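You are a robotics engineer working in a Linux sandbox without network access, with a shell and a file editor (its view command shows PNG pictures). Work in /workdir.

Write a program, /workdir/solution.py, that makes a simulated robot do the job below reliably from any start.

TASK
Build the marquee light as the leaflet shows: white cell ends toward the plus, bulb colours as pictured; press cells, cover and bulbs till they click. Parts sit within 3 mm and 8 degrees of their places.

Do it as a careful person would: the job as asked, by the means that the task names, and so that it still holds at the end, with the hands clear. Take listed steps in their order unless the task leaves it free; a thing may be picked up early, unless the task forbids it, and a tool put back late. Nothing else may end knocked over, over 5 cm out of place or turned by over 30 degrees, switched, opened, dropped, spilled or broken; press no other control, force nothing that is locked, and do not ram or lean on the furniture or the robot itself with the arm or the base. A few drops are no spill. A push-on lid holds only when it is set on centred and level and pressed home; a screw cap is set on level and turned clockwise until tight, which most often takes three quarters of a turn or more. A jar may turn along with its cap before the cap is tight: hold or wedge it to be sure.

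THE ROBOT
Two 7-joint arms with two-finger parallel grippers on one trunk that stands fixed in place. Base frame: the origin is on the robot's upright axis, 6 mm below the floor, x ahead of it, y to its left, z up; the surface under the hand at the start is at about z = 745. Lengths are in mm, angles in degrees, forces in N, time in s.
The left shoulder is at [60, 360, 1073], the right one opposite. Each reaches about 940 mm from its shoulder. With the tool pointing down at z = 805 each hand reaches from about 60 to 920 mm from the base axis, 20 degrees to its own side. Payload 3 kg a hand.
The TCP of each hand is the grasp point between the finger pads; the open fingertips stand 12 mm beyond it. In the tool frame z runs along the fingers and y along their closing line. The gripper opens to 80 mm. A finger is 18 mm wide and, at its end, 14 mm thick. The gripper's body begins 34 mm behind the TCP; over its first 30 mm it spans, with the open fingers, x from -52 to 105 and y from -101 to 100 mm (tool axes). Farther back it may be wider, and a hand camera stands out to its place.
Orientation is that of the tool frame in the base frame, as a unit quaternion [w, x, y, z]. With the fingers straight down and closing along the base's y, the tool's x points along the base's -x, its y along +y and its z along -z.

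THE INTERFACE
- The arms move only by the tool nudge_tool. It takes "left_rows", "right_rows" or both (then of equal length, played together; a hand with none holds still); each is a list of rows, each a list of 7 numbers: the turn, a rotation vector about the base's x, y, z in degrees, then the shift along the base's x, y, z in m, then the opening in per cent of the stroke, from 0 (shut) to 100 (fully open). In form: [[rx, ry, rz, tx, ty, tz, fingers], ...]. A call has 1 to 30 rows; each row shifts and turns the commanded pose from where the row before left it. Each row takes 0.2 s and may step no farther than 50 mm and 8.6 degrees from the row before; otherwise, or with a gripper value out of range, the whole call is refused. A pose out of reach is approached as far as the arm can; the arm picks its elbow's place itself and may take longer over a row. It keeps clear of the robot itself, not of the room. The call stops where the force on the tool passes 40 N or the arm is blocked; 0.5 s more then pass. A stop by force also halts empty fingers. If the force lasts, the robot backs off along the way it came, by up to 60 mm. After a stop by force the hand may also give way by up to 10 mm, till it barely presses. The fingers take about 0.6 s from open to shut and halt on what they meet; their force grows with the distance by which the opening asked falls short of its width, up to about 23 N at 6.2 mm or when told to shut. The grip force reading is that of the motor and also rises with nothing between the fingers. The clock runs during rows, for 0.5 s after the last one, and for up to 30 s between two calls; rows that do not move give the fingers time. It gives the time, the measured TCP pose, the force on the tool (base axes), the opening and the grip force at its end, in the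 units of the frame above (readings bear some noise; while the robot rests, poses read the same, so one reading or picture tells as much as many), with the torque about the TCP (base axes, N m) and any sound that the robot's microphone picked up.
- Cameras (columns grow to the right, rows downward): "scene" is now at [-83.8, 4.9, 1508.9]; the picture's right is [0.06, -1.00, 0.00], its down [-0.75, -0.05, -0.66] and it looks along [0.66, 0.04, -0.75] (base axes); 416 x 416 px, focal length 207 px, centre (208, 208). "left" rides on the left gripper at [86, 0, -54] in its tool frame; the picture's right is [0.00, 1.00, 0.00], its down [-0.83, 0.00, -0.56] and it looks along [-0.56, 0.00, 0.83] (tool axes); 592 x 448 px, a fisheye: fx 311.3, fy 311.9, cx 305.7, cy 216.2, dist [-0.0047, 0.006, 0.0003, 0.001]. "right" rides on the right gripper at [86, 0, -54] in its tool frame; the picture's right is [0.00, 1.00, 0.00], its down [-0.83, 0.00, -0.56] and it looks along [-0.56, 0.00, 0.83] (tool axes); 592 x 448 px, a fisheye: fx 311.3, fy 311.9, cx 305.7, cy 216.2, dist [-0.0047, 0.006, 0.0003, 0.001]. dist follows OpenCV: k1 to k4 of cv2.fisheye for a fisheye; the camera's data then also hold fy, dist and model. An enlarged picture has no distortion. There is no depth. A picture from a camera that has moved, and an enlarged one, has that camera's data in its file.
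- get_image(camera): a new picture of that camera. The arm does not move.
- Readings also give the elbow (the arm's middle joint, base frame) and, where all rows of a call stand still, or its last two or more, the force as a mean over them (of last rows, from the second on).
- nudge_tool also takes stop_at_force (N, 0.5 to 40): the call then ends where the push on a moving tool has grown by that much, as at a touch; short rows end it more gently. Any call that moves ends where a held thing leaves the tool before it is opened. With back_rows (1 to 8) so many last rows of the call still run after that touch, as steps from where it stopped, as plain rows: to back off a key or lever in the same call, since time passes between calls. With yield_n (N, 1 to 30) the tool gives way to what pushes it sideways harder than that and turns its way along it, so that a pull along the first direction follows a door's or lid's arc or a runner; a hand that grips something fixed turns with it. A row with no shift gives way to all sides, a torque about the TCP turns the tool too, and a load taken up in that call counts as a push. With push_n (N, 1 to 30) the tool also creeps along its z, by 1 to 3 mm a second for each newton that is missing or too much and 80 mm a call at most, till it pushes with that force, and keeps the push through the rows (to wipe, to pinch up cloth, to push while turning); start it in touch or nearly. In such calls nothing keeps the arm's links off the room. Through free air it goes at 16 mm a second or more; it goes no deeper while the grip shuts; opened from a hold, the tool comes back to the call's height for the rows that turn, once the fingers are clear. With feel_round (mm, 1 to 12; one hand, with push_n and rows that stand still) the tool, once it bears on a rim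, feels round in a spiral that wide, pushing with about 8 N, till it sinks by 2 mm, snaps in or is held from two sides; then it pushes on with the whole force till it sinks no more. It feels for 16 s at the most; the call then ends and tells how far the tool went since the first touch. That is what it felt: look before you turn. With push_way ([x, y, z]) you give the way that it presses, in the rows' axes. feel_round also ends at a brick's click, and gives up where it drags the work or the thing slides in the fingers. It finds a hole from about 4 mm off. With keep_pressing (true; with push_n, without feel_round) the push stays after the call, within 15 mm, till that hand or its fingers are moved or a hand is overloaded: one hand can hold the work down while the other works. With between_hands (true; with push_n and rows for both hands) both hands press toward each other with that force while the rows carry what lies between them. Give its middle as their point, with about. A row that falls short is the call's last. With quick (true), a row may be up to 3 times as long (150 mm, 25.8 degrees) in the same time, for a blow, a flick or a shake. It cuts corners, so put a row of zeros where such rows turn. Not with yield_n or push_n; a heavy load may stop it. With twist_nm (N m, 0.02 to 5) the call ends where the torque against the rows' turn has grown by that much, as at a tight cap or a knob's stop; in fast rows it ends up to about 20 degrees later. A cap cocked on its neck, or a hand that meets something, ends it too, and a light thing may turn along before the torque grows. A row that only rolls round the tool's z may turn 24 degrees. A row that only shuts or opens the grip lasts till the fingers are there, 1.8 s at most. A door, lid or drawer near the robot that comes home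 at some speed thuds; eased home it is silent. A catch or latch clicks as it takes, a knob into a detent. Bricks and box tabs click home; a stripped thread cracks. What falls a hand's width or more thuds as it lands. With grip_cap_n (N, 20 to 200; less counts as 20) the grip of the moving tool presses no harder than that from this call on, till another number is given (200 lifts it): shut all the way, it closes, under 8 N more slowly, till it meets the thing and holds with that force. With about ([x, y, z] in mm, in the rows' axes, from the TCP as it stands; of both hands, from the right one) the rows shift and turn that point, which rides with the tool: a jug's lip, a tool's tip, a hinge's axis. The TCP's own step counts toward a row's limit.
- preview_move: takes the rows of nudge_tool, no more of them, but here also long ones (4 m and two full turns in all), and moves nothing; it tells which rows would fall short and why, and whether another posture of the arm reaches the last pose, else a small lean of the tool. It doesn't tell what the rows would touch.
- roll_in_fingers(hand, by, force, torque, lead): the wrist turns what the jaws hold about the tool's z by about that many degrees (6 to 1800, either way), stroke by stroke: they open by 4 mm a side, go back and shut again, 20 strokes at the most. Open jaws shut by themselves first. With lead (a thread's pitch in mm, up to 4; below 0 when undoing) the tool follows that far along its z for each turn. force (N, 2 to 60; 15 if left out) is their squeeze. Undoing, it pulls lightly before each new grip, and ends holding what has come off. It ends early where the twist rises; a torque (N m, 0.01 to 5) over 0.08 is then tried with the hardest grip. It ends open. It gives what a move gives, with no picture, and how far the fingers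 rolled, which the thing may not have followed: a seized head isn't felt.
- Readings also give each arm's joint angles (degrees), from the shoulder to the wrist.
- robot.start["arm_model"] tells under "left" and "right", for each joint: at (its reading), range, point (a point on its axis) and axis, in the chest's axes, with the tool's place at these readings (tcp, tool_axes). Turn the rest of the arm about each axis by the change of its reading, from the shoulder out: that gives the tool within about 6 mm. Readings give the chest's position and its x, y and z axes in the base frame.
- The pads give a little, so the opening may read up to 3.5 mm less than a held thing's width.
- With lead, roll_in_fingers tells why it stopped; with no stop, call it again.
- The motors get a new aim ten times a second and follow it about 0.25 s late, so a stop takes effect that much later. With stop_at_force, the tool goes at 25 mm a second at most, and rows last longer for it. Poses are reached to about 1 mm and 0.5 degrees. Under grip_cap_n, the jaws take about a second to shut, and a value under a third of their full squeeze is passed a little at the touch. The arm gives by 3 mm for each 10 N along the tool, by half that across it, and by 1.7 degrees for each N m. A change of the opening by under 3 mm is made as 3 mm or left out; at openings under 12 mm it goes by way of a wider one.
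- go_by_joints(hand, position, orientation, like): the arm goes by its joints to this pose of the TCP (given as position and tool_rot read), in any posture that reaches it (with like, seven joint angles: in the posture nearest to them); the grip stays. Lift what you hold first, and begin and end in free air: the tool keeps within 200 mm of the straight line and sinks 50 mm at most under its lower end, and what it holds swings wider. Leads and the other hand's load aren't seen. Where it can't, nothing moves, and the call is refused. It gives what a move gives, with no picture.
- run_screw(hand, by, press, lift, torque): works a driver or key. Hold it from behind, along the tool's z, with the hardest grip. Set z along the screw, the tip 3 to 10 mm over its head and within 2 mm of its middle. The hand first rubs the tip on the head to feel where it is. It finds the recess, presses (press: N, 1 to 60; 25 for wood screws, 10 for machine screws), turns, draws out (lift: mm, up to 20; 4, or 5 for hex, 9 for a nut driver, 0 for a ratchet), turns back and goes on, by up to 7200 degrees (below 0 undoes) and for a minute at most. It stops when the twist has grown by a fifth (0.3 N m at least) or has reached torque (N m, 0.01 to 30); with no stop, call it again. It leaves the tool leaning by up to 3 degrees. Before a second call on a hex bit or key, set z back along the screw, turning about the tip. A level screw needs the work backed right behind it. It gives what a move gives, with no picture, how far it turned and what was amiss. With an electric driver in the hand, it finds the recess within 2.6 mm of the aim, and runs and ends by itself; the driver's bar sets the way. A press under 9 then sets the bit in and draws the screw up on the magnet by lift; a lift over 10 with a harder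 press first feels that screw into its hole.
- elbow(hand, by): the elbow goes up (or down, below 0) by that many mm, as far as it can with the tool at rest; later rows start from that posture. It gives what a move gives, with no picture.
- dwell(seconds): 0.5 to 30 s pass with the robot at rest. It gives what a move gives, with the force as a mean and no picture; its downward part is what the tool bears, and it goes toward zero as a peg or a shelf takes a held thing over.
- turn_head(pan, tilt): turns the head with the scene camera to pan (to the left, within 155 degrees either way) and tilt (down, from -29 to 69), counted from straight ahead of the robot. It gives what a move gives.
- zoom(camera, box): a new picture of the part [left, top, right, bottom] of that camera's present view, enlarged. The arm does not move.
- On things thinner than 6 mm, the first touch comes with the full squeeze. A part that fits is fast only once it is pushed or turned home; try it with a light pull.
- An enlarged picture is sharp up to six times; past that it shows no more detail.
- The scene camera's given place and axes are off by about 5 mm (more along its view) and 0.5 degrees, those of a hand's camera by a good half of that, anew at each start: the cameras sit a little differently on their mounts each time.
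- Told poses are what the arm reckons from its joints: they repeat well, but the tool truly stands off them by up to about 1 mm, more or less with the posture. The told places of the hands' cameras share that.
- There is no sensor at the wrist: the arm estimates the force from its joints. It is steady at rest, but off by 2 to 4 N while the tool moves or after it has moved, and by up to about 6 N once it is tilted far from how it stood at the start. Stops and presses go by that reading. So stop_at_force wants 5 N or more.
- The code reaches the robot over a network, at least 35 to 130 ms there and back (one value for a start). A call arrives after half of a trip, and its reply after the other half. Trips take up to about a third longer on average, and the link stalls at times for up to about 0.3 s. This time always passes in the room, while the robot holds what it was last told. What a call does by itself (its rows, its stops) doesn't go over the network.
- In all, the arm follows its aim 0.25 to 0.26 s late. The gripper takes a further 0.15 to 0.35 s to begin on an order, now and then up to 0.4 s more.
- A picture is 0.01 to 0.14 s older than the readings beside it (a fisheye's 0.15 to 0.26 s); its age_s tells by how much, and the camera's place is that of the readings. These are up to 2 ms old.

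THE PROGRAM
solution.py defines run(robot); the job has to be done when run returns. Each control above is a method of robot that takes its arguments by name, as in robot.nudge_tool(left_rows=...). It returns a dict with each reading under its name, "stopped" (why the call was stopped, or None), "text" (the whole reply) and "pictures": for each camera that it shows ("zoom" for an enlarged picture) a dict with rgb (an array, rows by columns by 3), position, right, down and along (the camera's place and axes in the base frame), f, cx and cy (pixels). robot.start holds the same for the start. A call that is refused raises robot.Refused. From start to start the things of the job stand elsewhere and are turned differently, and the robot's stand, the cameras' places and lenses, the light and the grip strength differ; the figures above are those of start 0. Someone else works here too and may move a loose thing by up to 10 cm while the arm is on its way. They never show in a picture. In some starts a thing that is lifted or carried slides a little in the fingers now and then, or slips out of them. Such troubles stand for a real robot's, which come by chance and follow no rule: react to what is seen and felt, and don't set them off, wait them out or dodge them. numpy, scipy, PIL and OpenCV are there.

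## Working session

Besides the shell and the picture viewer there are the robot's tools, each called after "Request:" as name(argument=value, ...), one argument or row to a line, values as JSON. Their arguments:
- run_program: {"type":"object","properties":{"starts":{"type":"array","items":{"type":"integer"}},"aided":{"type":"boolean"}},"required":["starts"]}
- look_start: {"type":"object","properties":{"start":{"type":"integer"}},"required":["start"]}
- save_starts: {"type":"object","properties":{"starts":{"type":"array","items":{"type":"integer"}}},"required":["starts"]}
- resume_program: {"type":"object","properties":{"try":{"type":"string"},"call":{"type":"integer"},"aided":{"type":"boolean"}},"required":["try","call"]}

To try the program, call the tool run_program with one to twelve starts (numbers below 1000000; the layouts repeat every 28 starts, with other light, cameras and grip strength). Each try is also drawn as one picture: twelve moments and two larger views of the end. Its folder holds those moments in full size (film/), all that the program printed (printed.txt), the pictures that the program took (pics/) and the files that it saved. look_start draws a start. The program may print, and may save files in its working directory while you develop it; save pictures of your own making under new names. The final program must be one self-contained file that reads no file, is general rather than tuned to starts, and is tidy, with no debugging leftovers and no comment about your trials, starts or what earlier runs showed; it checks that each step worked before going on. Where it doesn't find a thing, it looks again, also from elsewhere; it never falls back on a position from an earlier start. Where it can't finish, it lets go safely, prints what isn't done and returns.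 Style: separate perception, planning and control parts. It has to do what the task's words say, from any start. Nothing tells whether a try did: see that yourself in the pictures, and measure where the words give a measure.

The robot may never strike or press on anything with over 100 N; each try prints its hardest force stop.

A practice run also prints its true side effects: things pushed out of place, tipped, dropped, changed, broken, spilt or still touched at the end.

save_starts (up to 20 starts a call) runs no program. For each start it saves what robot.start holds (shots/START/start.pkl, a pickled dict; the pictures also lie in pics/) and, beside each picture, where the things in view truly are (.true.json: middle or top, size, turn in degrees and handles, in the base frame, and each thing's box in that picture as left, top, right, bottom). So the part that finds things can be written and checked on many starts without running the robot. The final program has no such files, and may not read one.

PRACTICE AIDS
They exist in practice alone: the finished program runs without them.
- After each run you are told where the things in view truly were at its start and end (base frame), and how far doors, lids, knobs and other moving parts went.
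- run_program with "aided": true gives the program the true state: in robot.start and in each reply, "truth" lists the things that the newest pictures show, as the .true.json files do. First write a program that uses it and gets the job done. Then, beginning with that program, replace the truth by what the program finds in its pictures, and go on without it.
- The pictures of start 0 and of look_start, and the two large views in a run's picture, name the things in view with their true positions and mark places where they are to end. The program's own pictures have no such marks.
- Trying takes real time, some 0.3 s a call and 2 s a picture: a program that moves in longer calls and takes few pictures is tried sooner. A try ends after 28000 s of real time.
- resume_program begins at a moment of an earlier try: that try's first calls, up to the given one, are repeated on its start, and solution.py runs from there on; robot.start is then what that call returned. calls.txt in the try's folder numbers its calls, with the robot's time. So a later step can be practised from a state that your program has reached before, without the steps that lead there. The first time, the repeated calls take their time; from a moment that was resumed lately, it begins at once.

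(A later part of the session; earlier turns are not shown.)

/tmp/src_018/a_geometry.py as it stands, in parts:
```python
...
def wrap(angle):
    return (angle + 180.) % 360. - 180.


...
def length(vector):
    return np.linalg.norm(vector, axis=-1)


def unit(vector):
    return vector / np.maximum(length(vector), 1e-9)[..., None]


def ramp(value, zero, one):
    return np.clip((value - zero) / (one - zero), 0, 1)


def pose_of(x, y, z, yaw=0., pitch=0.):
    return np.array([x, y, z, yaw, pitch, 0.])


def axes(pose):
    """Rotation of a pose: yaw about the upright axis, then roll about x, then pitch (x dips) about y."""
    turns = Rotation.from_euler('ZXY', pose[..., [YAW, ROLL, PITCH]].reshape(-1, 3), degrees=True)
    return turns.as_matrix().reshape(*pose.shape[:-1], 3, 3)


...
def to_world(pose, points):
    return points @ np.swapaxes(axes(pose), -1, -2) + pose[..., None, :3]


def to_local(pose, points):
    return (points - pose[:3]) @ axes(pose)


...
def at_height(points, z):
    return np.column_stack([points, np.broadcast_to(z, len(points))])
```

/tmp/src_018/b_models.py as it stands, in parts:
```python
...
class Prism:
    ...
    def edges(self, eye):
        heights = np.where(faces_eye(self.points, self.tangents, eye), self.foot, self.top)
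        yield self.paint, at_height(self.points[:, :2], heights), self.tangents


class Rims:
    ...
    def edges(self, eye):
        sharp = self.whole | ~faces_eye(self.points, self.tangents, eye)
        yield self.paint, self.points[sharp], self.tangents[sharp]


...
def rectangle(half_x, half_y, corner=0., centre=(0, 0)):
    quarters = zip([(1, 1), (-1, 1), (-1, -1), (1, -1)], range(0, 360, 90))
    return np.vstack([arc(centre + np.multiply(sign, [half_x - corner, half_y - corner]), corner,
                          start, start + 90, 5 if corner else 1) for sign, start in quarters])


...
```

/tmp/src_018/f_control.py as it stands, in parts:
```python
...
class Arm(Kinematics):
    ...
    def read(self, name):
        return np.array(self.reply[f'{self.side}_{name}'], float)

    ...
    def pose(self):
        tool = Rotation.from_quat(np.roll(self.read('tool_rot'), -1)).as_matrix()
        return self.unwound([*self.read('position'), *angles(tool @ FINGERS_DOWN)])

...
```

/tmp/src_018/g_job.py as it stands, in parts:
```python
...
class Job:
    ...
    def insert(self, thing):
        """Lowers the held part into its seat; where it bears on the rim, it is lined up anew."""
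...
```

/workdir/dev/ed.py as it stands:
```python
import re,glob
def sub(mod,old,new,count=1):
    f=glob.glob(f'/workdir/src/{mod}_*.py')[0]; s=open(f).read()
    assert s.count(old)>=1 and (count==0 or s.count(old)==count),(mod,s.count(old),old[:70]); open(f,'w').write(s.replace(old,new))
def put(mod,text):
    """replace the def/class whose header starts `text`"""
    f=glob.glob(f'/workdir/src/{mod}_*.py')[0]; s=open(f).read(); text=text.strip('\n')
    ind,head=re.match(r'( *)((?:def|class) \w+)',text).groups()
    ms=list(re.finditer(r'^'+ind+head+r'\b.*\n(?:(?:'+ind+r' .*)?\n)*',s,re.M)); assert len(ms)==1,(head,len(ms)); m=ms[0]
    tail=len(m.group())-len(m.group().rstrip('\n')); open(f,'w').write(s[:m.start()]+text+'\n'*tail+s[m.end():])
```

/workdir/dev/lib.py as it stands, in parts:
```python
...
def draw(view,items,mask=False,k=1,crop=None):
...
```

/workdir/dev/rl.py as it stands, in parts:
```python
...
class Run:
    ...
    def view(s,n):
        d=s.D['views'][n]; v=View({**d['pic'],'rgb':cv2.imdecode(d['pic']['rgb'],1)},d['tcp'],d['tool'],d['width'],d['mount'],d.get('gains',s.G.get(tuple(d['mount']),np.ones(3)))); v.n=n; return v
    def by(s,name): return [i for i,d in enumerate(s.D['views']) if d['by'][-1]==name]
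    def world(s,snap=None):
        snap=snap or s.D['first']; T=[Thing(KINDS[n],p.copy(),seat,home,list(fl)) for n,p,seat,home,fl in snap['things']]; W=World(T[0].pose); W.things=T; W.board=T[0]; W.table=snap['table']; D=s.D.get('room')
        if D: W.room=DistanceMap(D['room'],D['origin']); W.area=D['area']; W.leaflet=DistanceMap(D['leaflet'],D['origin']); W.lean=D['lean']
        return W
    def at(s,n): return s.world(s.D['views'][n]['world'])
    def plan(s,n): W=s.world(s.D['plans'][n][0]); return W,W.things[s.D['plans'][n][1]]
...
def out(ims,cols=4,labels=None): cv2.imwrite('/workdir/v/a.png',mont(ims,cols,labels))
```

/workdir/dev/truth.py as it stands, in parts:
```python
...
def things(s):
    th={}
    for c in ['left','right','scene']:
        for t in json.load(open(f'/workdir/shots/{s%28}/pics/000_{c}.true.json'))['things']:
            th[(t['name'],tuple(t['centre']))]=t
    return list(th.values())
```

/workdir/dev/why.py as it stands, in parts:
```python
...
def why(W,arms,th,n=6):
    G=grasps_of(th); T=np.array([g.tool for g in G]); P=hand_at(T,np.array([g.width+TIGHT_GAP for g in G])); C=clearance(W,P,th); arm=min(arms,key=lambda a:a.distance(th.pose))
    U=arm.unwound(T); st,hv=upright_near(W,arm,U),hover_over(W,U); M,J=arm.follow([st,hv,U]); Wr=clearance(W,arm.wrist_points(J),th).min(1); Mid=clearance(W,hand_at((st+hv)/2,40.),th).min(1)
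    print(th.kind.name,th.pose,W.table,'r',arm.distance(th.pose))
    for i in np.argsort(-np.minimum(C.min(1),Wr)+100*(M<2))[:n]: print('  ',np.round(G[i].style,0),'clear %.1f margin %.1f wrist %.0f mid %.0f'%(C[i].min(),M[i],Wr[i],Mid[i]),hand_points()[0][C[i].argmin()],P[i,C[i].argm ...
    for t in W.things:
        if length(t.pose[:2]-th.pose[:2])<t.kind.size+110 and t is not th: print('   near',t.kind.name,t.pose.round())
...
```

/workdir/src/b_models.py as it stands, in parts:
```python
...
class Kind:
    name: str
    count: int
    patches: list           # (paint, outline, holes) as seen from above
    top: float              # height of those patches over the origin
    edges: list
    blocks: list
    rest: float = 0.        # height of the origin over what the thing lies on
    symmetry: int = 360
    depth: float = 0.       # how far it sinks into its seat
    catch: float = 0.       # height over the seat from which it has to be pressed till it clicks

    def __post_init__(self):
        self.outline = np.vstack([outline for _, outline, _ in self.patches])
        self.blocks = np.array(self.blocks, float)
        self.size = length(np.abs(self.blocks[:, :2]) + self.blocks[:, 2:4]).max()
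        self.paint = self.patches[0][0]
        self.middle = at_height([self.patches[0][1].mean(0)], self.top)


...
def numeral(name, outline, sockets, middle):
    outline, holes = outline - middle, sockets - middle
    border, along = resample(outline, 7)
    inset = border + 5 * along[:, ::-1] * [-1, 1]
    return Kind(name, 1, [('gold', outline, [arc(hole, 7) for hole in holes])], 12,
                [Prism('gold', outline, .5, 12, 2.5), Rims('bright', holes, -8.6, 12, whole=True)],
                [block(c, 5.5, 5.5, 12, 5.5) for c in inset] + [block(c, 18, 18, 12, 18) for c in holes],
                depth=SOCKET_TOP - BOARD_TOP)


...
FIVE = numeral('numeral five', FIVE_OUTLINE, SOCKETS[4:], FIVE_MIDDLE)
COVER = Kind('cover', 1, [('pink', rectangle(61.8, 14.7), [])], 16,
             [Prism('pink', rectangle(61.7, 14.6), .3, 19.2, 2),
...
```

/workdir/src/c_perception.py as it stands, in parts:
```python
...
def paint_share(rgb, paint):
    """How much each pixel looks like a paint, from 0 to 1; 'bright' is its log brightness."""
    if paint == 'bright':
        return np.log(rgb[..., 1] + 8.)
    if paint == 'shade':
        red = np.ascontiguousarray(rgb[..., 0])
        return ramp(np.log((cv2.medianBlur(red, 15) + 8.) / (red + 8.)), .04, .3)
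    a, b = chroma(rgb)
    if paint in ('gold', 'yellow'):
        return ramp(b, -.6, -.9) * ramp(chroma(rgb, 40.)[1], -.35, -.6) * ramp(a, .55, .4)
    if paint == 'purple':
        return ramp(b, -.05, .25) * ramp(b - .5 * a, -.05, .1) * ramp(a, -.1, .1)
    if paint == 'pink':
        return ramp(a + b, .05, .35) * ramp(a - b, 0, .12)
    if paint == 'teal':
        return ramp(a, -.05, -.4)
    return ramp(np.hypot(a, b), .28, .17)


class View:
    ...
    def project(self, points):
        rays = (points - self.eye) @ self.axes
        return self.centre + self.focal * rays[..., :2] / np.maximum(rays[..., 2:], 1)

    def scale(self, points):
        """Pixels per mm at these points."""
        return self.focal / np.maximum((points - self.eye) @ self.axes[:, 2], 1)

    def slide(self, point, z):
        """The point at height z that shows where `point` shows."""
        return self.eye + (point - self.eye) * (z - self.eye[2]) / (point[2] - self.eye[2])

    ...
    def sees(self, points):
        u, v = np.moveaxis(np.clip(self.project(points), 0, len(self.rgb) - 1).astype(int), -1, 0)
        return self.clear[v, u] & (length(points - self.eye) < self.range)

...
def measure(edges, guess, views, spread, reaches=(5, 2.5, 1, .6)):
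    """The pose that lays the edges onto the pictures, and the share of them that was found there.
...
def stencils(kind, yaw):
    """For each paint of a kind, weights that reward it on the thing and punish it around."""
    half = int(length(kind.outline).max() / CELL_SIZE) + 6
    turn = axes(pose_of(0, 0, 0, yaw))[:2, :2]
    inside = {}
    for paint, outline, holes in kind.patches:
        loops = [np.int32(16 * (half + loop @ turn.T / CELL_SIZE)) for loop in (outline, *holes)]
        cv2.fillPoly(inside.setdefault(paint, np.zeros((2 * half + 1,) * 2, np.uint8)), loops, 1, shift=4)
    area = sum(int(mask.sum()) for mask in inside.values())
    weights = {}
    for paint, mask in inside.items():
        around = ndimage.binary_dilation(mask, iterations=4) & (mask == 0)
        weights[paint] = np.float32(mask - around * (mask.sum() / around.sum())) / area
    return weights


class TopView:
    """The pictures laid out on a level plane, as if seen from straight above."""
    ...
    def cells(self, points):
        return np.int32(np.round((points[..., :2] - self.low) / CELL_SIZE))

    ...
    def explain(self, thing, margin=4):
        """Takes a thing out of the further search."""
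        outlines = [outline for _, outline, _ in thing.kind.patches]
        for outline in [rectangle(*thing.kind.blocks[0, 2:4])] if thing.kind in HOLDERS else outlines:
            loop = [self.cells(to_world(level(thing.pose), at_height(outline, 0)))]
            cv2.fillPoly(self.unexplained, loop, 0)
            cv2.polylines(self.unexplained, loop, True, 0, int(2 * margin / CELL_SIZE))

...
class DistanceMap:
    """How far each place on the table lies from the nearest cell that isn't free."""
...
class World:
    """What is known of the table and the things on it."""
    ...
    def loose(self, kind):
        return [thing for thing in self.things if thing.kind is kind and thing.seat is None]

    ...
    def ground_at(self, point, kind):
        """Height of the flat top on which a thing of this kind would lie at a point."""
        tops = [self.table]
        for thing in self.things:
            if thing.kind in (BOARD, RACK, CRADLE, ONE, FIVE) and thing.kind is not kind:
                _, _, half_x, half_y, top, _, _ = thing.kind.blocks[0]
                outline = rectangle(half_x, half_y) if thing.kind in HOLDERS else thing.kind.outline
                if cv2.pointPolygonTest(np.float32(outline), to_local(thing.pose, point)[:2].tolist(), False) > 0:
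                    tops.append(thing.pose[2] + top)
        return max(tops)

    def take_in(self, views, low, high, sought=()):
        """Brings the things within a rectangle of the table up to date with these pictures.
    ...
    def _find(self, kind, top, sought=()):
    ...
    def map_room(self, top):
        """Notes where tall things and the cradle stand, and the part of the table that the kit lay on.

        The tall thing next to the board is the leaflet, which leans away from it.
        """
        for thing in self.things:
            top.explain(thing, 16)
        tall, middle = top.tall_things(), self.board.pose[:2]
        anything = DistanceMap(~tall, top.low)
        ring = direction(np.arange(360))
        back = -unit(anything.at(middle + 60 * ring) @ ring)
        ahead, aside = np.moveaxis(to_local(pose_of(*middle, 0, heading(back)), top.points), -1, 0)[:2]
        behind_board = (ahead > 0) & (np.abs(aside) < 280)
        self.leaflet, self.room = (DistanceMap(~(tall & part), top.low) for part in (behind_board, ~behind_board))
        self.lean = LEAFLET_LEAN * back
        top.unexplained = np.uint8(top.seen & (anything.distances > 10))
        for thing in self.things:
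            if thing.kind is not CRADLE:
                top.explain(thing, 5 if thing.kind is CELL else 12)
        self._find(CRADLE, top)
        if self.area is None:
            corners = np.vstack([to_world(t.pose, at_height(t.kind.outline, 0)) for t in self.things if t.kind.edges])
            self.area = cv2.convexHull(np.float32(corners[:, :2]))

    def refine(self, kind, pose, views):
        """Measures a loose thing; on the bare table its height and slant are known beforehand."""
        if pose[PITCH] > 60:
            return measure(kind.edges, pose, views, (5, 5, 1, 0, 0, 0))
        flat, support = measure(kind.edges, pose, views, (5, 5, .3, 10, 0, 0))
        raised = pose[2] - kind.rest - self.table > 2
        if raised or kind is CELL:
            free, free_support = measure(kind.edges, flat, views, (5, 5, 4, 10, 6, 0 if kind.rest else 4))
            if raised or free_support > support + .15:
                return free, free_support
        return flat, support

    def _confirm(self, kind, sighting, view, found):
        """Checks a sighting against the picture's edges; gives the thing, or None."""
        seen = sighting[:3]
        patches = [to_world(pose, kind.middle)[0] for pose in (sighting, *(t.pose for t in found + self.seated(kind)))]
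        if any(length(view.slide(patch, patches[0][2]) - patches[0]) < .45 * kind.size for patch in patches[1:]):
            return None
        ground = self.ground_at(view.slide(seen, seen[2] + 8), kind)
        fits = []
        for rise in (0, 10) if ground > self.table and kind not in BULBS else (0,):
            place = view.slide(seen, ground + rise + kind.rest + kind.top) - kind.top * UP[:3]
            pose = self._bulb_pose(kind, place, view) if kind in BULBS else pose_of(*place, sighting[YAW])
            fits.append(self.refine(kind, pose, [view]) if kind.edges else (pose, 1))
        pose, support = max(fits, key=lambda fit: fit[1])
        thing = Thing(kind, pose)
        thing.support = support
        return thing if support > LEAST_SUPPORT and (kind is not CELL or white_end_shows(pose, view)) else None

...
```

```bash
cd /workdir/dev && cat lib.py sb.sh pl.sh lg.sh t22.py why.py sh.py; cat t15.py; grep -n "SURVEY\|Trying\|Stopping" ../runs/018_start41/log.txt ../runs/018_start43/log.txt | head -40
```

```text
import sys,pickle,glob,time
sys.path.insert(0,'/workdir/dev')
exec(''.join(open(f).read() for f in sorted(glob.glob('/workdir/src/[a-z]_*.py'))))
from mont import mont
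np.set_printoptions(precision=2,suppress=True,linewidth=170)
def quat(q): return Rotation.from_quat([*q[1:],q[0]]).as_matrix()
def load(s):
    return pickle.load(open(sorted(glob.glob(f'/workdir/sv/{s}.pkl'))[-1],'rb'))
def mkview(d,mount=np.zeros(6)):
    p=dict(d['pic'])
    if 'reading' not in d: return View(p,d['pose'][0],d['pose'][1],d['w'],mount)
    p['rgb']=cv2.imdecode(p['rgb'],1); r=d['reading']; h=d['side']
    return View(p,np.array(r[h+'_position']),quat(r[h+'_tool_rot']),r[h+'_grip_width'],mount)
def draw(view,items,mask=False,k=1,crop=None):
    im=np.ascontiguousarray(view.rgb[...,::-1])
    if mask: im[~view.clear]=im[~view.clear]//2+np.uint8([60,0,0])
    im=cv2.resize(im,None,fx=k,fy=k,interpolation=cv2.INTER_CUBIC); U=[]
    for kind,pose in items:
        P=[p for s in kind.edges for _,p,_ in s.edges(to_local(pose,view.eye))] or [at_height(resample(rectangle(*b[2:4],centre=b[:2]),2)[0],b[4]) for b in kind.blocks]
        uv=(view.project(to_world(pose,np.vstack(P)))+.5)*k-.5; U.append(uv)
        for u in np.clip(uv,-9999,9999): cv2.circle(im,tuple(np.int32(u*16).tolist()),14,(0,255,0),-1,cv2.LINE_AA,4)
    if crop:
        U=np.vstack(U); c=(U.min(0)+U.max(0))/2; s=int(np.ptp(U,axis=0).max()*1.15); im=cv2.resize(cv2.getRectSubPix(im,(s,s),tuple(c.tolist())),(crop,crop),interpolation=cv2.INTER_AREA)
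    return im
#!/bin/bash
# sb.sh prefix : setbacks with the line before
for d in /workdir/runs/$1*; do echo "== $(basename $d) plans $(grep -c ^PLAN $d/log.txt) table $(grep -c 'table$' $d/log.txt) home $(grep -c 'PRESS_HOME True' $d/log.txt)/$(grep -c PRESS_HOME $d/log.txt) lineups $(grep -c '^    tool' $d/log.txt)"
sed -e 's/-0\.0\b/0/g; s/\.0\b//g' $d/log.txt | awk '/^PLAN/{p=$2} /^    (hover|held)/{l=$0} /^    board/{if($(NF-1)<=0.4)l=$0} /^Trying/{sub(/Trying again: (the )?/,""); sub(/^ +/,"",l); print "P" p, $0, (/where it was|shifted|askew/?l:""); next} /^    !/&&!/snap None/{print "P" p $0; next} /check.*False/{print "P" p $0; next} /^[A-Za-z]/&&!/^(PLAN|CAL|Not done)/&&!/^SURVEY.*\{\}/{print}' | cut -c1-150; done
#!/bin/bash
# pl.sh run planno [level]
/workdir/dev/lg.sh $1 ${3:-2} | awk -v n=$2 '/^PLAN/{on=($2==n)} on' | sed 's/^insert err/i/; s/^press err/p/'
#!/bin/bash
# lg.sh run [level]
f=/workdir/runs/$1/log.txt
sed -e 's/-0\.0\b/0/g; s/\.0\b//g' $f | { case ${2:-1} in 0) grep -v "^    [^!]\|^PLAN\|snap None\|^CAL";; 1) grep -v "^      \|^    tool\|^CAL";; *) cat;; esac; } | sed 's/^ *//' | cut -c1-140
from rl import *
ims=[]
for s in (29,30,32,35,40,41,43,54,31,33,50):
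    R=Run(s); W=R.world(); rack=W.loose(RACK)[0].pose; c=W.loose(CRADLE)[0].pose; V=[R.view(i) for i in R.by('survey')[:8]]; mid=rack[:2]-120*unit(rack[:2])
    top=TopView(V,mid-135,mid+135,W.table+5); im=cv2.resize(top.rgb[...,::-1],None,fx=2,fy=2)
    cv2.polylines(im,[2*top.cells(to_world(c,at_height(rectangle(42,42),0)))],True,(0,255,0)); ims.append(im.transpose(1,0,2)[::-1,::-1][:360,:360]); print(s,to_local(rack,c[:3]).round(),(c[3]-rack[3]).round())
R=Run(30); ims.append(R.show(65,size=360)); out(ims,4)
from rl import *
def why(W,arms,th,n=6):
    G=grasps_of(th); T=np.array([g.tool for g in G]); P=hand_at(T,np.array([g.width+TIGHT_GAP for g in G])); C=clearance(W,P,th); arm=min(arms,key=lambda a:a.distance(th.pose))
    U=arm.unwound(T); st,hv=upright_near(W,arm,U),hover_over(W,U); M,J=arm.follow([st,hv,U]); Wr=clearance(W,arm.wrist_points(J),th).min(1); Mid=clearance(W,hand_at((st+hv)/2,40.),th).min(1)
    print(th.kind.name,th.pose,W.table,'r',arm.distance(th.pose))
    for i in np.argsort(-np.minimum(C.min(1),Wr)+100*(M<2))[:n]: print('  ',np.round(G[i].style,0),'clear %.1f margin %.1f wrist %.0f mid %.0f'%(C[i].min(),M[i],Wr[i],Mid[i]),hand_points()[0][C[i].argmin()],P[i,C[i].argmin()].round())
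    for t in W.things:
        if length(t.pose[:2]-th.pose[:2])<t.kind.size+110 and t is not th: print('   near',t.kind.name,t.pose.round())
if __name__=='__main__':
    R=Run(sys.argv[1]); W,th=R.plan(int(sys.argv[2])); why(W,R.arms,th)
from rl import *
# sh.py size cols run:view[n] ...   (n = no overlay)
size,cols=int(sys.argv[1]),int(sys.argv[2]); ims=[]; C={}
for a in sys.argv[3:]:
    r,vs=a.split(':'); R=Run(r)
    for v in vs.split(','):
        im=R.show(int(v.rstrip('n')),size=size,over=not v.endswith('n')); cv2.putText(im,f'{r}:{v}',(3,14),0,.5,(255,255,255),1); ims.append(im)
out(ims,cols)
from rl import *
ims=[]
for n in (29,31,33,50):
    R=Run(n); C=R.by('calibrate'); W0=R.world(); S=R.by('survey')[:8]
    mounts=[]
    for i in S:
        m=tuple(R.D['views'][i]['mount'])
        if m not in mounts: mounts.append(m)
    g=[colour_gains([R.view(i) for i in C[k:k+3]],W0.board.pose) for k in (0,4)]
    R.G={mounts[0]:g[1],mounts[1]:g[0]}
    W=World(W0.board.pose); V=[R.view(i) for i in S]; B=W.board.pose
    top=W.take_in(V,B[:2]-[420,750],B[:2]+[450,750]); W.map_room(top)
    print(n,g,{k.name:len(W.loose(k)) for k in PARTS+HOLDERS if len(W.loose(k))!=k.count})
    im=np.ascontiguousarray(top.rgb[...,::-1]); h=np.hypot(*chroma(np.float32(top.rgb)))
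    im[W.room.distances==0]=im[W.room.distances==0]//2+np.uint8([0,0,100]); im[W.leaflet.distances==0]=im[W.leaflet.distances==0]//2+np.uint8([100,0,0])
    hh=cv2.applyColorMap(np.uint8(np.clip(h/.4*255,0,255)),cv2.COLORMAP_JET)
    ims+=[cv2.resize(x.transpose(1,0,2)[::-1,::-1],None,fx=.6,fy=.6,interpolation=cv2.INTER_AREA) for x in (im,hh)]
out(ims,2)
../runs/018_start41/log.txt:3:SURVEY 66.5 {}
../runs/018_start41/log.txt:24:Trying again: the fingers missed the cell
../runs/018_start41/log.txt:41:SURVEY 346.8 {}
../runs/018_start41/log.txt:42:SURVEY 395.8 {}
../runs/018_start41/log.txt:43:SURVEY 443.1 {}
../runs/018_start41/log.txt:44:SURVEY 489.2 {}
../runs/018_start41/log.txt:45:Stopping: a part is nowhere to be seen
../runs/018_start43/log.txt:3:SURVEY 70.3 {}
../runs/018_start43/log.txt:8:Trying again: stopped in row 7 (left hand): the force on the tool changed by as much as was asked; the commanded pose now lies on the row's line, as far along as the tool got
../runs/018_start43/log.txt:28:Trying again: stopped in row 7 (right hand): the force on the tool changed by as much as was asked; the commanded pose now lies on the row's line, as far along as the tool got
../runs/018_start43/log.txt:34:Trying again: the cell has shifted in the fingers
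../runs/018_start43/log.txt:51:SURVEY 371.0 {}
../runs/018_start43/log.txt:52:SURVEY 419.0 {}
../runs/018_start43/log.txt:53:SURVEY 461.1 {}
../runs/018_start43/log.txt:54:SURVEY 507.3 {}
../runs/018_start43/log.txt:55:Stopping: a part is nowhere to be seen
```

View /workdir/runs/018_start40/top.jpg

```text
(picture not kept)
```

```bash
cd /workdir/dev && cat > t23.py <<'E'
from rl import *
# all look_at views: which known loose things (by survey) that should show were not found again
import collections
runs=sys.argv[1:]
bad=[];tot=collections.Counter();miss=collections.Counter(); S=collections.defaultdict(list)
for r in runs:
    R=Run(r)
    for i in R.by('look_at'):
        if R.D['views'][i]['by'][0]!='advance': continue
        W=R.at(i); v=R.view(i); c=v.slide(v.eye+v.axes[:,2],W.table+8)
        L=[t for t in W.things if t.seat is None and t.kind in PARTS]
        th=min(L,key=lambda t:length(t.pose[:2]-c[:2])); rad=max(125,th.kind.size+50); old=th.pose.copy()
        if th.kind in BULBS and 'B' not in __import__('os').environ: continue
        W.things.remove(th); W.take_in([v],old[:2]-rad-40,old[:2]+rad+40); tot[th.kind.name]+=1
        new=[t for t in W.loose(th.kind) if length(t.pose[:2]-old[:2])<15]
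        if not new: miss[th.kind.name]+=1; bad.append((r,i,th.kind.name))
        else: S[th.kind.name].append((new[0].score,new[0].support))
print(tot,miss,bad)
for k,s in S.items(): s=np.array(s); print(k,np.sort(s[:,0])[:8],np.sort(s[:,1])[:8])
E
python3 t23.py 018_start{29,30,32,35,40,41,43,54}
```

```text
Counter({'cover': 16, 'cell': 14, 'numeral five': 10, 'numeral one': 6}) Counter({'cover': 10, 'numeral five': 1}) [('018_start41', 33, 'cover'), ('018_start41', 42, 'cover'), ('018_start41', 51, 'cover'), ('018_start41', 60, 'cover'), ('018_start41', 69, 'cover'), ('018_start43', 38, 'cover'), ('018_start43', 47, 'cover'), ('018_start43', 56, 'cover'), ('018_start43', 65, 'cover'), ('018_start43', 74, 'cover'), ('018_start54', 40, 'numeral five')]
cell [0.72 0.75 0.77 0.77 0.77 0.78 0.78 0.79] [0.88 0.9  0.91 0.92 0.93 0.95 0.95 0.96]
cover [0.76 0.79 0.81 0.81 0.83 0.86] [0.87 0.87 0.89 0.9  0.91 0.91]
numeral five [0.42 0.57 0.6  0.62 0.65 0.67 0.67 0.67] [0.87 0.87 0.88 0.89 0.89 0.9  0.9  0.91]
numeral one [0.5  0.65 0.71 0.75 0.75 0.8 ] [0.94 0.94 0.95 0.96 0.96 0.97]
```

```bash
cd /workdir/dev && python3 sh.py 400 3 018_start41:33 018_start43:38 018_start54:40
```

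```text
(no output)
```

View /workdir/v/a.png

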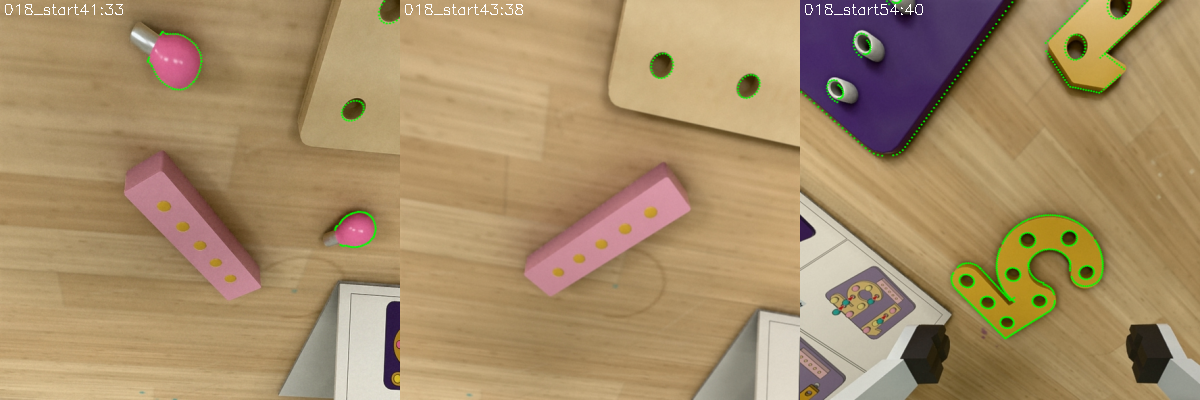

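```bash
cd /workdir/dev && cat > /tmp/e.py <<'E'
from ed import *
sub('b',"""    top: float              # height of those patches over the origin
""","""    top: float              # height over the origin at which those patches seem to lie
""")
sub('b',"[arc(hole, 7) for hole in holes])], 12,","[arc(hole, 7) for hole in holes])], 8,")
sub('b',"rectangle(61.8, 14.7), [])], 16,","rectangle(61.8, 14.7), [])], 10,")
sub('c',"""    half = int(length(kind.outline).max() / CELL_SIZE) + 6
""","""    slack = 3 * (kind in (FIVE, ONE, COVER))      # their sides show in a slanting view
    half = int(length(kind.outline).max() / CELL_SIZE) + slack + 6
""")
sub('c',"""        around = ndimage.binary_dilation(mask, iterations=4) & (mask == 0)
""","""        outside = ndimage.distance_transform_edt(mask == 0) - slack
        around = (outside > 0) & (outside < 4.1)
""")
sub('c',"""        flat, support = measure(kind.edges, pose, views, (5, 5, .3, 10, 0, 0))
""","""        if kind.size > 50:
            pose, _ = measure(kind.edges[:1], pose, views, (5, 5, .3, 10, 0, 0), (8,))
        flat, support = measure(kind.edges, pose, views, (5, 5, .3, 10, 0, 0))
""")
E
python3 - <<'E'
import sys; sys.path.insert(0,'/workdir/dev'); exec(open('/tmp/e.py').read())
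E
python3 t23.py 018_start{29,30,32,35,40,41,43,54}
```

```text
Counter({'cover': 16, 'cell': 14, 'numeral five': 10, 'numeral one': 6}) Counter({'numeral five': 1}) [('018_start54', 40, 'numeral five')]
cell [0.72 0.75 0.77 0.77 0.77 0.78 0.78 0.79] [0.88 0.9  0.91 0.92 0.93 0.95 0.95 0.96]
cover [0.81 0.81 0.82 0.82 0.83 0.83 0.83 0.83] [0.87 0.87 0.88 0.9  0.91 0.91 0.97 0.97]
numeral five [0.86 0.86 0.9  0.94 0.95 0.95 0.96 0.96] [0.87 0.87 0.87 0.89 0.89 0.89 0.9  0.91]
numeral one [0.92 0.93 0.94 0.95 0.97 0.98] [0.93 0.94 0.95 0.96 0.96 0.97]
```

```bash
cd /workdir/dev && cat > /tmp/e.py <<'E'
from ed import *
sub('c',"""        top.unexplained = np.uint8(top.seen & (anything.distances > 10))
        for thing in self.things:
            if thing.kind is not CRADLE:
                top.explain(thing, 5 if thing.kind is CELL else 12)
        self._find(CRADLE, top)
        if self.area is None:
            corners = np.vstack([to_world(t.pose, at_height(t.kind.outline, 0)) for t in self.things if t.kind.edges])
            self.area = cv2.convexHull(np.float32(corners[:, :2]))
""","""        if self.area is None:
            corners = np.vstack([to_world(t.pose, at_height(t.kind.outline, 0)) for t in self.things])
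            self.area = cv2.convexHull(np.float32(corners[:, :2]))
        elsewhere = cv2.fillConvexPoly(np.ones_like(top.unexplained), top.cells(self.area), 0)
        top.unexplained = np.uint8(top.seen & (anything.distances > 10) & (DistanceMap(elsewhere, top.low).distances < 60))
        for thing in self.things:
            if thing.kind is not CRADLE:
                top.explain(thing, 5 if thing.kind is CELL else 12)
        self._find(CRADLE, top)
""")
sub('c',"""        return ramp(np.log((cv2.medianBlur(red, 15) + 8.) / (red + 8.)), .04, .3)
""","""        around = cv2.medianBlur(red, 15)
        return ramp(np.log((around + 8.) / (red + 8.)), .04, .3) * (around > 70)
""")
E
python3 - <<'E'
import sys; sys.path.insert(0,'/workdir/dev'); exec(open('/tmp/e.py').read())
E
cat > t22.py <<'E'
from rl import *
ims=[]
for s in ['018_start%d'%k for k in (29,30,32,35,40,41,43,54)]+[31,33,50]:
    R=Run(s); W0=R.world(); V=[R.view(i) for i in R.by('survey')[:8]]; W=World(W0.board.pose); B=W.board.pose
    top=W.take_in(V,B[:2]-[420,750],B[:2]+[450,750]); W.map_room(top)
    rack=W.loose(RACK)[0].pose; c=W.loose(CRADLE)[0].pose; mid=rack[:2]-100*unit(rack[:2])
    top=TopView(V,mid-135,mid+135,W.table+5); im=cv2.resize(top.rgb[...,::-1],None,fx=1.6,fy=1.6)
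    cv2.polylines(im,[np.int32(1.6*top.cells(to_world(c,at_height(rectangle(42,42),0))))],True,(0,255,0)); ims.append(im.transpose(1,0,2)[::-1,::-1][:288,:288]); print(s,to_local(rack,c[:3]).round(),(c[3]-rack[3]).round(),'%.2f'%W.loose(CRADLE)[0].score,{k.name:len(W.loose(k)) for k in PARTS+HOLDERS if len(W.loose(k))!=k.count})
out(ims,4)
E
python3 t22.py
```

```text
018_start29 [ 49. 155.  -1.] 92.0 0.27 {}
018_start30 [ 55. 149.  -0.] -92.0 0.30 {}
018_start32 [ 56. 150.  -0.] 92.0 0.25 {}
018_start35 [ 55. 150.  -1.] 91.0 0.24 {}
018_start40 [ 55. 150.  -1.] -89.0 0.24 {}
018_start41 [ 56. 149.  -0.] -91.0 0.26 {}
018_start43 [ 55. 150.  -0.] 90.0 0.17 {}
018_start54 [ 47. 143.  -0.] -85.0 0.23 {}
31 [ 56. 150.  -0.] -91.0 0.27 {}Traceback (most recent call last):
  File "/workdir/dev/t22.py", line 6, in <module>
    rack=W.loose(RACK)[0].pose; c=W.loose(CRADLE)[0].pose; mid=rack[:2]-100*unit(rack[:2])
                                  ~~~~~~~~~~~~~~~^^^
IndexError: list index out of range
```

View /workdir/v/a.png

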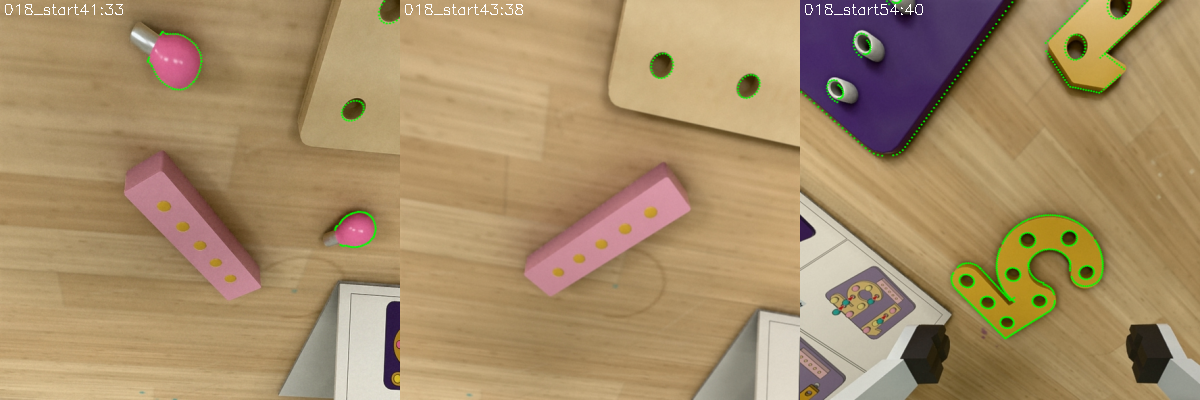

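```bash
cd /workdir/dev && cat > /tmp/t.py <<'E'
from rl import *
ims=[]
for s in [33,50,'018_start43','018_start54']:
    R=Run(s); W0=R.world(); V=[R.view(i) for i in R.by('survey')[:8]]; W=World(W0.board.pose); B=W.board.pose
    T=W.take_in(V,B[:2]-[420,750],B[:2]+[450,750]); W.map_room(T)
    rack=W.loose(RACK)[0].pose; mid=rack[:2]-100*unit(rack[:2]); c=T.cells(mid); print(s,[(to_local(rack,t.pose[:3]).round(),t.score) for t in W.loose(CRADLE)])
    sl=np.s_[c[1]-80:c[1]+80,c[0]-80:c[0]+80]; a=T.rgb[sl][...,::-1].copy(); sh=np.uint8(255*paint_share(T.rgb,'shade'))[sl]; b=np.dstack([sh]*3); b[...,2]=np.where(T.unexplained[sl]==0,90,b[...,2])
    ims+=[cv2.resize(x.transpose(1,0,2)[::-1,::-1],None,fx=2,fy=2) for x in (a,b)]
out(ims,4)
E
PYTHONPATH=. python3 /tmp/t.py
```

```text
Traceback (most recent call last):
  File "/tmp/t.py", line 1, in <module>
    from rl import *
  File "/workdir/dev/rl.py", line 1, in <module>
    from lib import *
  File "/workdir/dev/lib.py", line 3, in <module>
    exec(''.join(open(f).read() for f in sorted(glob.glob('/workdir/src/[a-z]_*.py'))))
    ~~~~^^^^^^^^^^^^^^^^^^^^^^^^^^^^^^^^^^^^^^^^^^^^^^^^^^^^^^^^^^^^^^^^^^^^^^^^^^^^^^^
  File "<string>", line 12, in <module>
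ModuleNotFoundError: No module named 'cv2'
```

View /workdir/v/a.png

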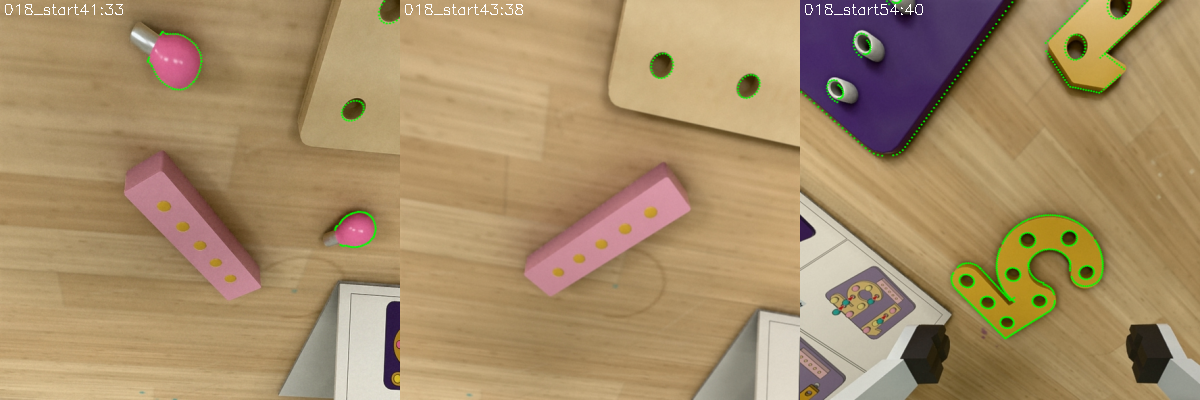

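```bash
cd /workdir/dev && cp /tmp/t.py t24.py && python3 t24.py
```

```text
33 []
50 [(array([ 56., 150.,  -1.]), 0.23005709052085876)]
018_start43 [(array([ 55., 150.,  -0.]), 0.16874529421329498)]
018_start54 [(array([ 47., 143.,  -0.]), 0.23379744589328766)]
```

View /workdir/v/a.png

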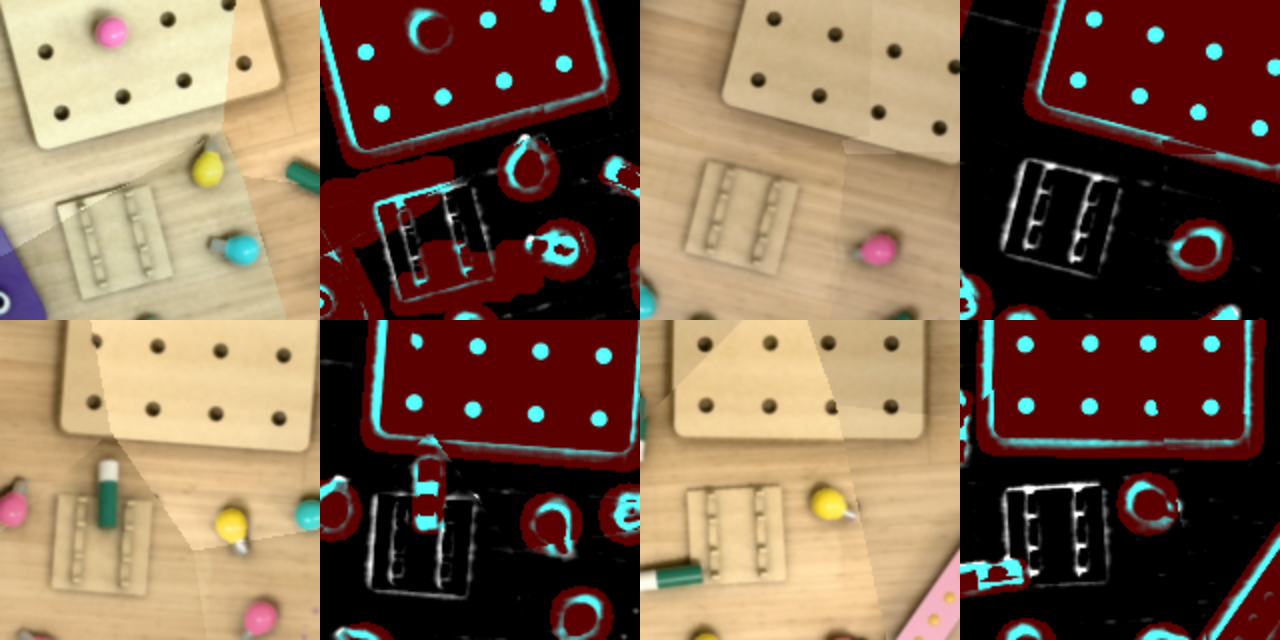

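```bash
cd /workdir/dev && grep -n "None$" ../runs/018_start40/log.txt | head -3; cat > t25.py <<'E'
from why import *
R=Run('018_start40'); n=[int(l.split()[1]) for l in open(R.dir+'/log.txt') if l.startswith('PLAN') and l.strip().endswith('None')][0]
W,th=R.plan(n); why(W,R.arms,th,8); print(W.lean,R.arms[1].shoulder)
V=[R.view(i) for i in R.by('survey')[:8]]; top=TopView(V,W.room.origin,W.room.origin+CELL_SIZE*np.array(W.room.distances.shape[::-1])-.1,W.table+11)
im=np.ascontiguousarray(top.rgb[...,::-1]); im[W.room.distances==0]=im[W.room.distances==0]//2+np.uint8([0,0,100]); im[W.leaflet.distances==0]=im[W.leaflet.distances==0]//2+np.uint8([100,0,0])
out([im.transpose(1,0,2)[::-1,::-1]],1)
E
python3 t25.py
```

```text
275:PLAN 15 1028.3 yellow bulb [927.5 -251.2 749.7 255.6 16.0 -0.0] None
278:PLAN 16 1058.7 yellow bulb [926.9 -251.9 749.5 6.1 16.0 0.0] None
281:PLAN 17 1088.8 yellow bulb [926.6 -250.9 749.3 10.2 16.0 0.0] None
yellow bulb [ 927.49 -251.2   749.67  255.56   16.     -0.  ] 738.6512695779777 r 874.5132265016002
   [  3.   0.   0. 300.  50.  -0.   0.] clear -0.0 margin 4.9 wrist 27 mid 50 [ 20.  -88.4 -37. ] [ 881. -175.  792.]
   [  3.   0.   0. 300.  50.   2.   0.] clear -4.5 margin 5.0 wrist 27 mid 48 [ 20.  -88.4 -37. ] [ 886. -173.  792.]
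   [  6.   0.   0. 270.  50.   2.   0.] clear -8.0 margin 14.1 wrist 8 mid -0 [ -20. -102.  -37.] [ 909. -147.  762.]
   [  6.   0.   0. 270.  36.   2.   0.] clear -8.0 margin 16.4 wrist 110 mid -8 [-31.  -74.8 -50. ] [ 891. -171.  776.]
   [  5.   0.   0. 255.  50.  -0.   0.] clear -8.0 margin 13.6 wrist 64 mid -8 [-31.  -88.4 -50. ] [ 912. -147.  762.]
   [  6.   0.   0. 270.  50.  -0.   0.] clear -8.0 margin 15.2 wrist 8 mid 1 [ -20. -102.  -37.] [ 904. -146.  762.]
   [  5.   0.   0. 285.  36.   2.   0.] clear -8.0 margin 18.2 wrist 110 mid 17 [  0.  -88.4 -37. ] [ 902. -168.  784.]
   [  5.   0.   0. 285.  50.   2.   0.] clear -8.0 margin 16.1 wrist 5 mid 25 [  0.  -88.4 -37. ] [ 894. -168.  777.]
[0.4  0.02] [  59.8 -360.2]
```

View /workdir/v/a.png

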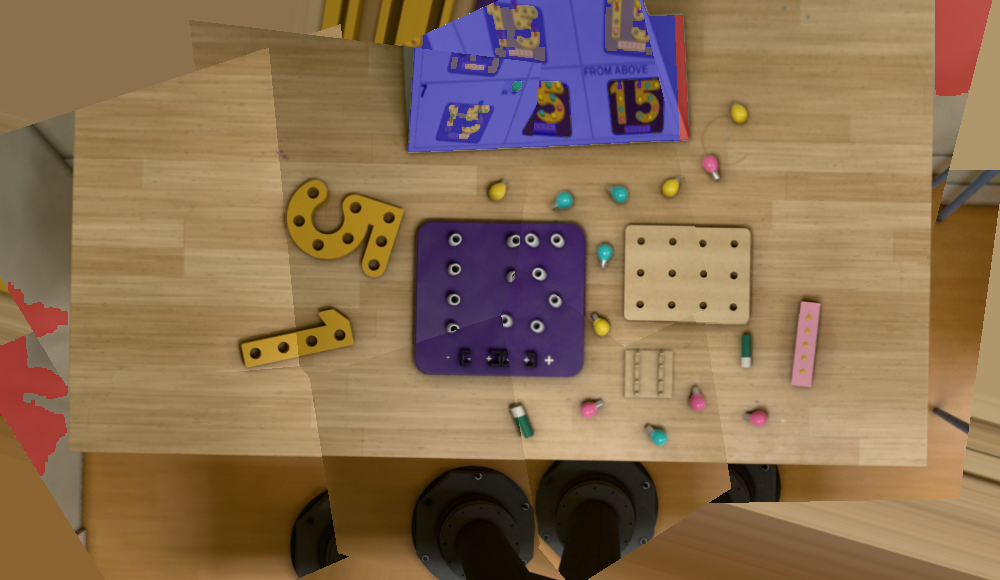

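```bash
cd /workdir/dev && python3 - <<'E'
from ed import *
sub('c',"""        behind_board = (ahead > 0) & (np.abs(aside) < 280)
        self.leaflet, self.room = (DistanceMap(~(tall & part), top.low) for part in (behind_board, ~behind_board))
""","""        leaflet = ndimage.binary_propagation(tall & (ahead > 0) & (abs(aside) < 200), mask=tall & (abs(aside) < 340))
        self.leaflet, self.room = DistanceMap(~leaflet, top.low), DistanceMap(leaflet | ~tall, top.low)
""")
sub('c',"""to_local(thing.pose, point)[:2].tolist(), False) > 0:""","""to_local(thing.pose, point)[:2].tolist(), True) > -4:""")
sub('c',"ground = self.ground_at(view.slide(seen, seen[2] + 8), kind)","ground = self.ground_at(seen, kind)")
E
cat > t25.py <<'E'
from why import *
R=Run('018_start40')
for n in (15,16):
    W,th=R.plan(n); W0=R.world()
    V=[R.view(i) for i in R.by('survey')[:8]]; B=W.board.pose; top=TopView(V,B[:2]-[420,750],B[:2]+[450,750],W.table+11); W0.map_room(top); W.room,W.leaflet=W0.room,W0.leaflet
    why(W,R.arms,th,3)
E
python3 t25.py
cat > t26.py <<'E'
from rl import *
# stem direction bench: every bulb in look_at views; reference = pose used at the successful grip
import os
def items(r):
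    R=Run(r); refs=[]
    for i in R.by('grip'):
        if i+1>=len(R.D['views']): continue
        v=R.view(i); A=R.at(i); c=v.slide(v.eye+v.axes[:,2],A.table+11)
        L=[t for t in A.things if t.seat is None and t.kind in PARTS]; th=min(L,key=lambda t:length(t.pose[:2]-c[:2]))
        if th.kind in BULBS and not th.standing:
            p,s=A.refine(th.kind,th.pose,[v])
            if s>.75: refs.append((i,th.kind,p))
    for i in R.by('look_at'):
        v=R.view(i); W=R.at(i)
        for j,k,p in refs:
            if j>i and any(length(t.pose[:2]-p[:2])<4 for t in W.loose(k)) and v.sees(p[:3]+at_height(arc((0,0),25),0)).all(): yield r,i,v,W,k,p,j-i==1
if __name__=='__main__':
  E=[];ims=[]
  for r in sys.argv[1:]:
    for r,i,v,W,k,p,aimed in items(r):
        t=W._confirm(k,pose_of(*v.slide(p[:3],W.table+11)+[.7,-.7,0]),v,[])
        e=abs(wrap(t.pose[3]-p[3])) if t else 999; E.append((e,aimed))
        if e>15:
            print(r,i,k.name,aimed,'%.0f'%e,t and '%.2f'%t.support); im=draw(v,[(k,t.pose if t else p)],k=3); c=v.project(p[:3])*3; s=int(60*3*v.scale(p[:3])); ims.append(cv2.resize(cv2.getRectSubPix(im,(s,s),tuple(c.tolist())),(200,200)))
  E=np.array(E); print(len(E),np.percentile(E[:,0],[50,90,97]),E[:,1].sum(),np.percentile(E[E[:,1]>0,0],[50,90,97])); ims and out(ims[:24],6)
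E
python3 t26.py 018_start{29,30,32,35,40,54}
```

```text
yellow bulb [ 927.49 -251.2   749.67  255.56   16.     -0.  ] 738.6512695779777 r 874.5132265016002
   [  3.   0.   0. 300.  50.   2.   0.] clear 9.4 margin 5.0 wrist 27 mid 72 [-8.7  0.  12. ] [ 922. -234.  744.]
   [  3.   0.   0. 300.  50.  -0.   0.] clear 9.4 margin 4.9 wrist 27 mid 74 [-8.7  0.  12. ] [ 918. -235.  744.]
   [  3.   0.   0. 300.  36.   2.   0.] clear 6.3 margin 13.0 wrist 128 mid 62 [ 20.  -88.4 -37. ] [ 897. -170.  795.]
yellow bulb [ 926.87 -251.88  749.49    6.08   16.      0.  ] 738.4646568178842 r 873.8049545288001
   [  0.   0.   0. 195.  36.   2.   0.] clear 9.4 margin 3.4 wrist 123 mid 57 [-8.7  0.  12. ] [ 921. -239.  744.]
   [  0.   0.   0. 180.  50.  -0.   0.] clear 7.0 margin 17.6 wrist 46 mid 78 [ 20.  -88.4 -37. ] [ 895. -166.  792.]
   [  0.   0.   0. 180.  50.   2.   1.] clear 2.3 margin 16.1 wrist 46 mid 76 [ 20.  -88.4 -37. ] [ 899. -166.  792.]
018_start30 64 pink bulb False 51 0.98
018_start32 53 pink bulb False 20 1.00
018_start35 26 yellow bulb False 150 0.61
018_start35 33 yellow bulb False 137 0.63
018_start35 77 yellow bulb False 138 0.55
018_start35 95 yellow bulb False 999 None
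018_start35 98 yellow bulb False 999 None
018_start40 16 yellow bulb False 162 0.71
018_start40 21 yellow bulb False 161 0.72
018_start40 26 yellow bulb False 162 0.68
018_start40 31 yellow bulb False 165 0.69
018_start40 36 yellow bulb False 162 0.76
018_start40 41 yellow bulb False 166 0.64
018_start40 50 yellow bulb False 165 0.70
018_start40 55 yellow bulb False 164 0.68
018_start40 62 yellow bulb False 159 0.69
018_start40 63 yellow bulb False 163 0.68
018_start40 69 yellow bulb False 166 0.71
018_start40 70 yellow bulb False 164 0.70
018_start40 71 yellow bulb False 162 0.71
018_start40 75 yellow bulb True 144 0.52
203 [  0.98  17.6  163.99] 62.0 [0.56 1.66 3.12]
```

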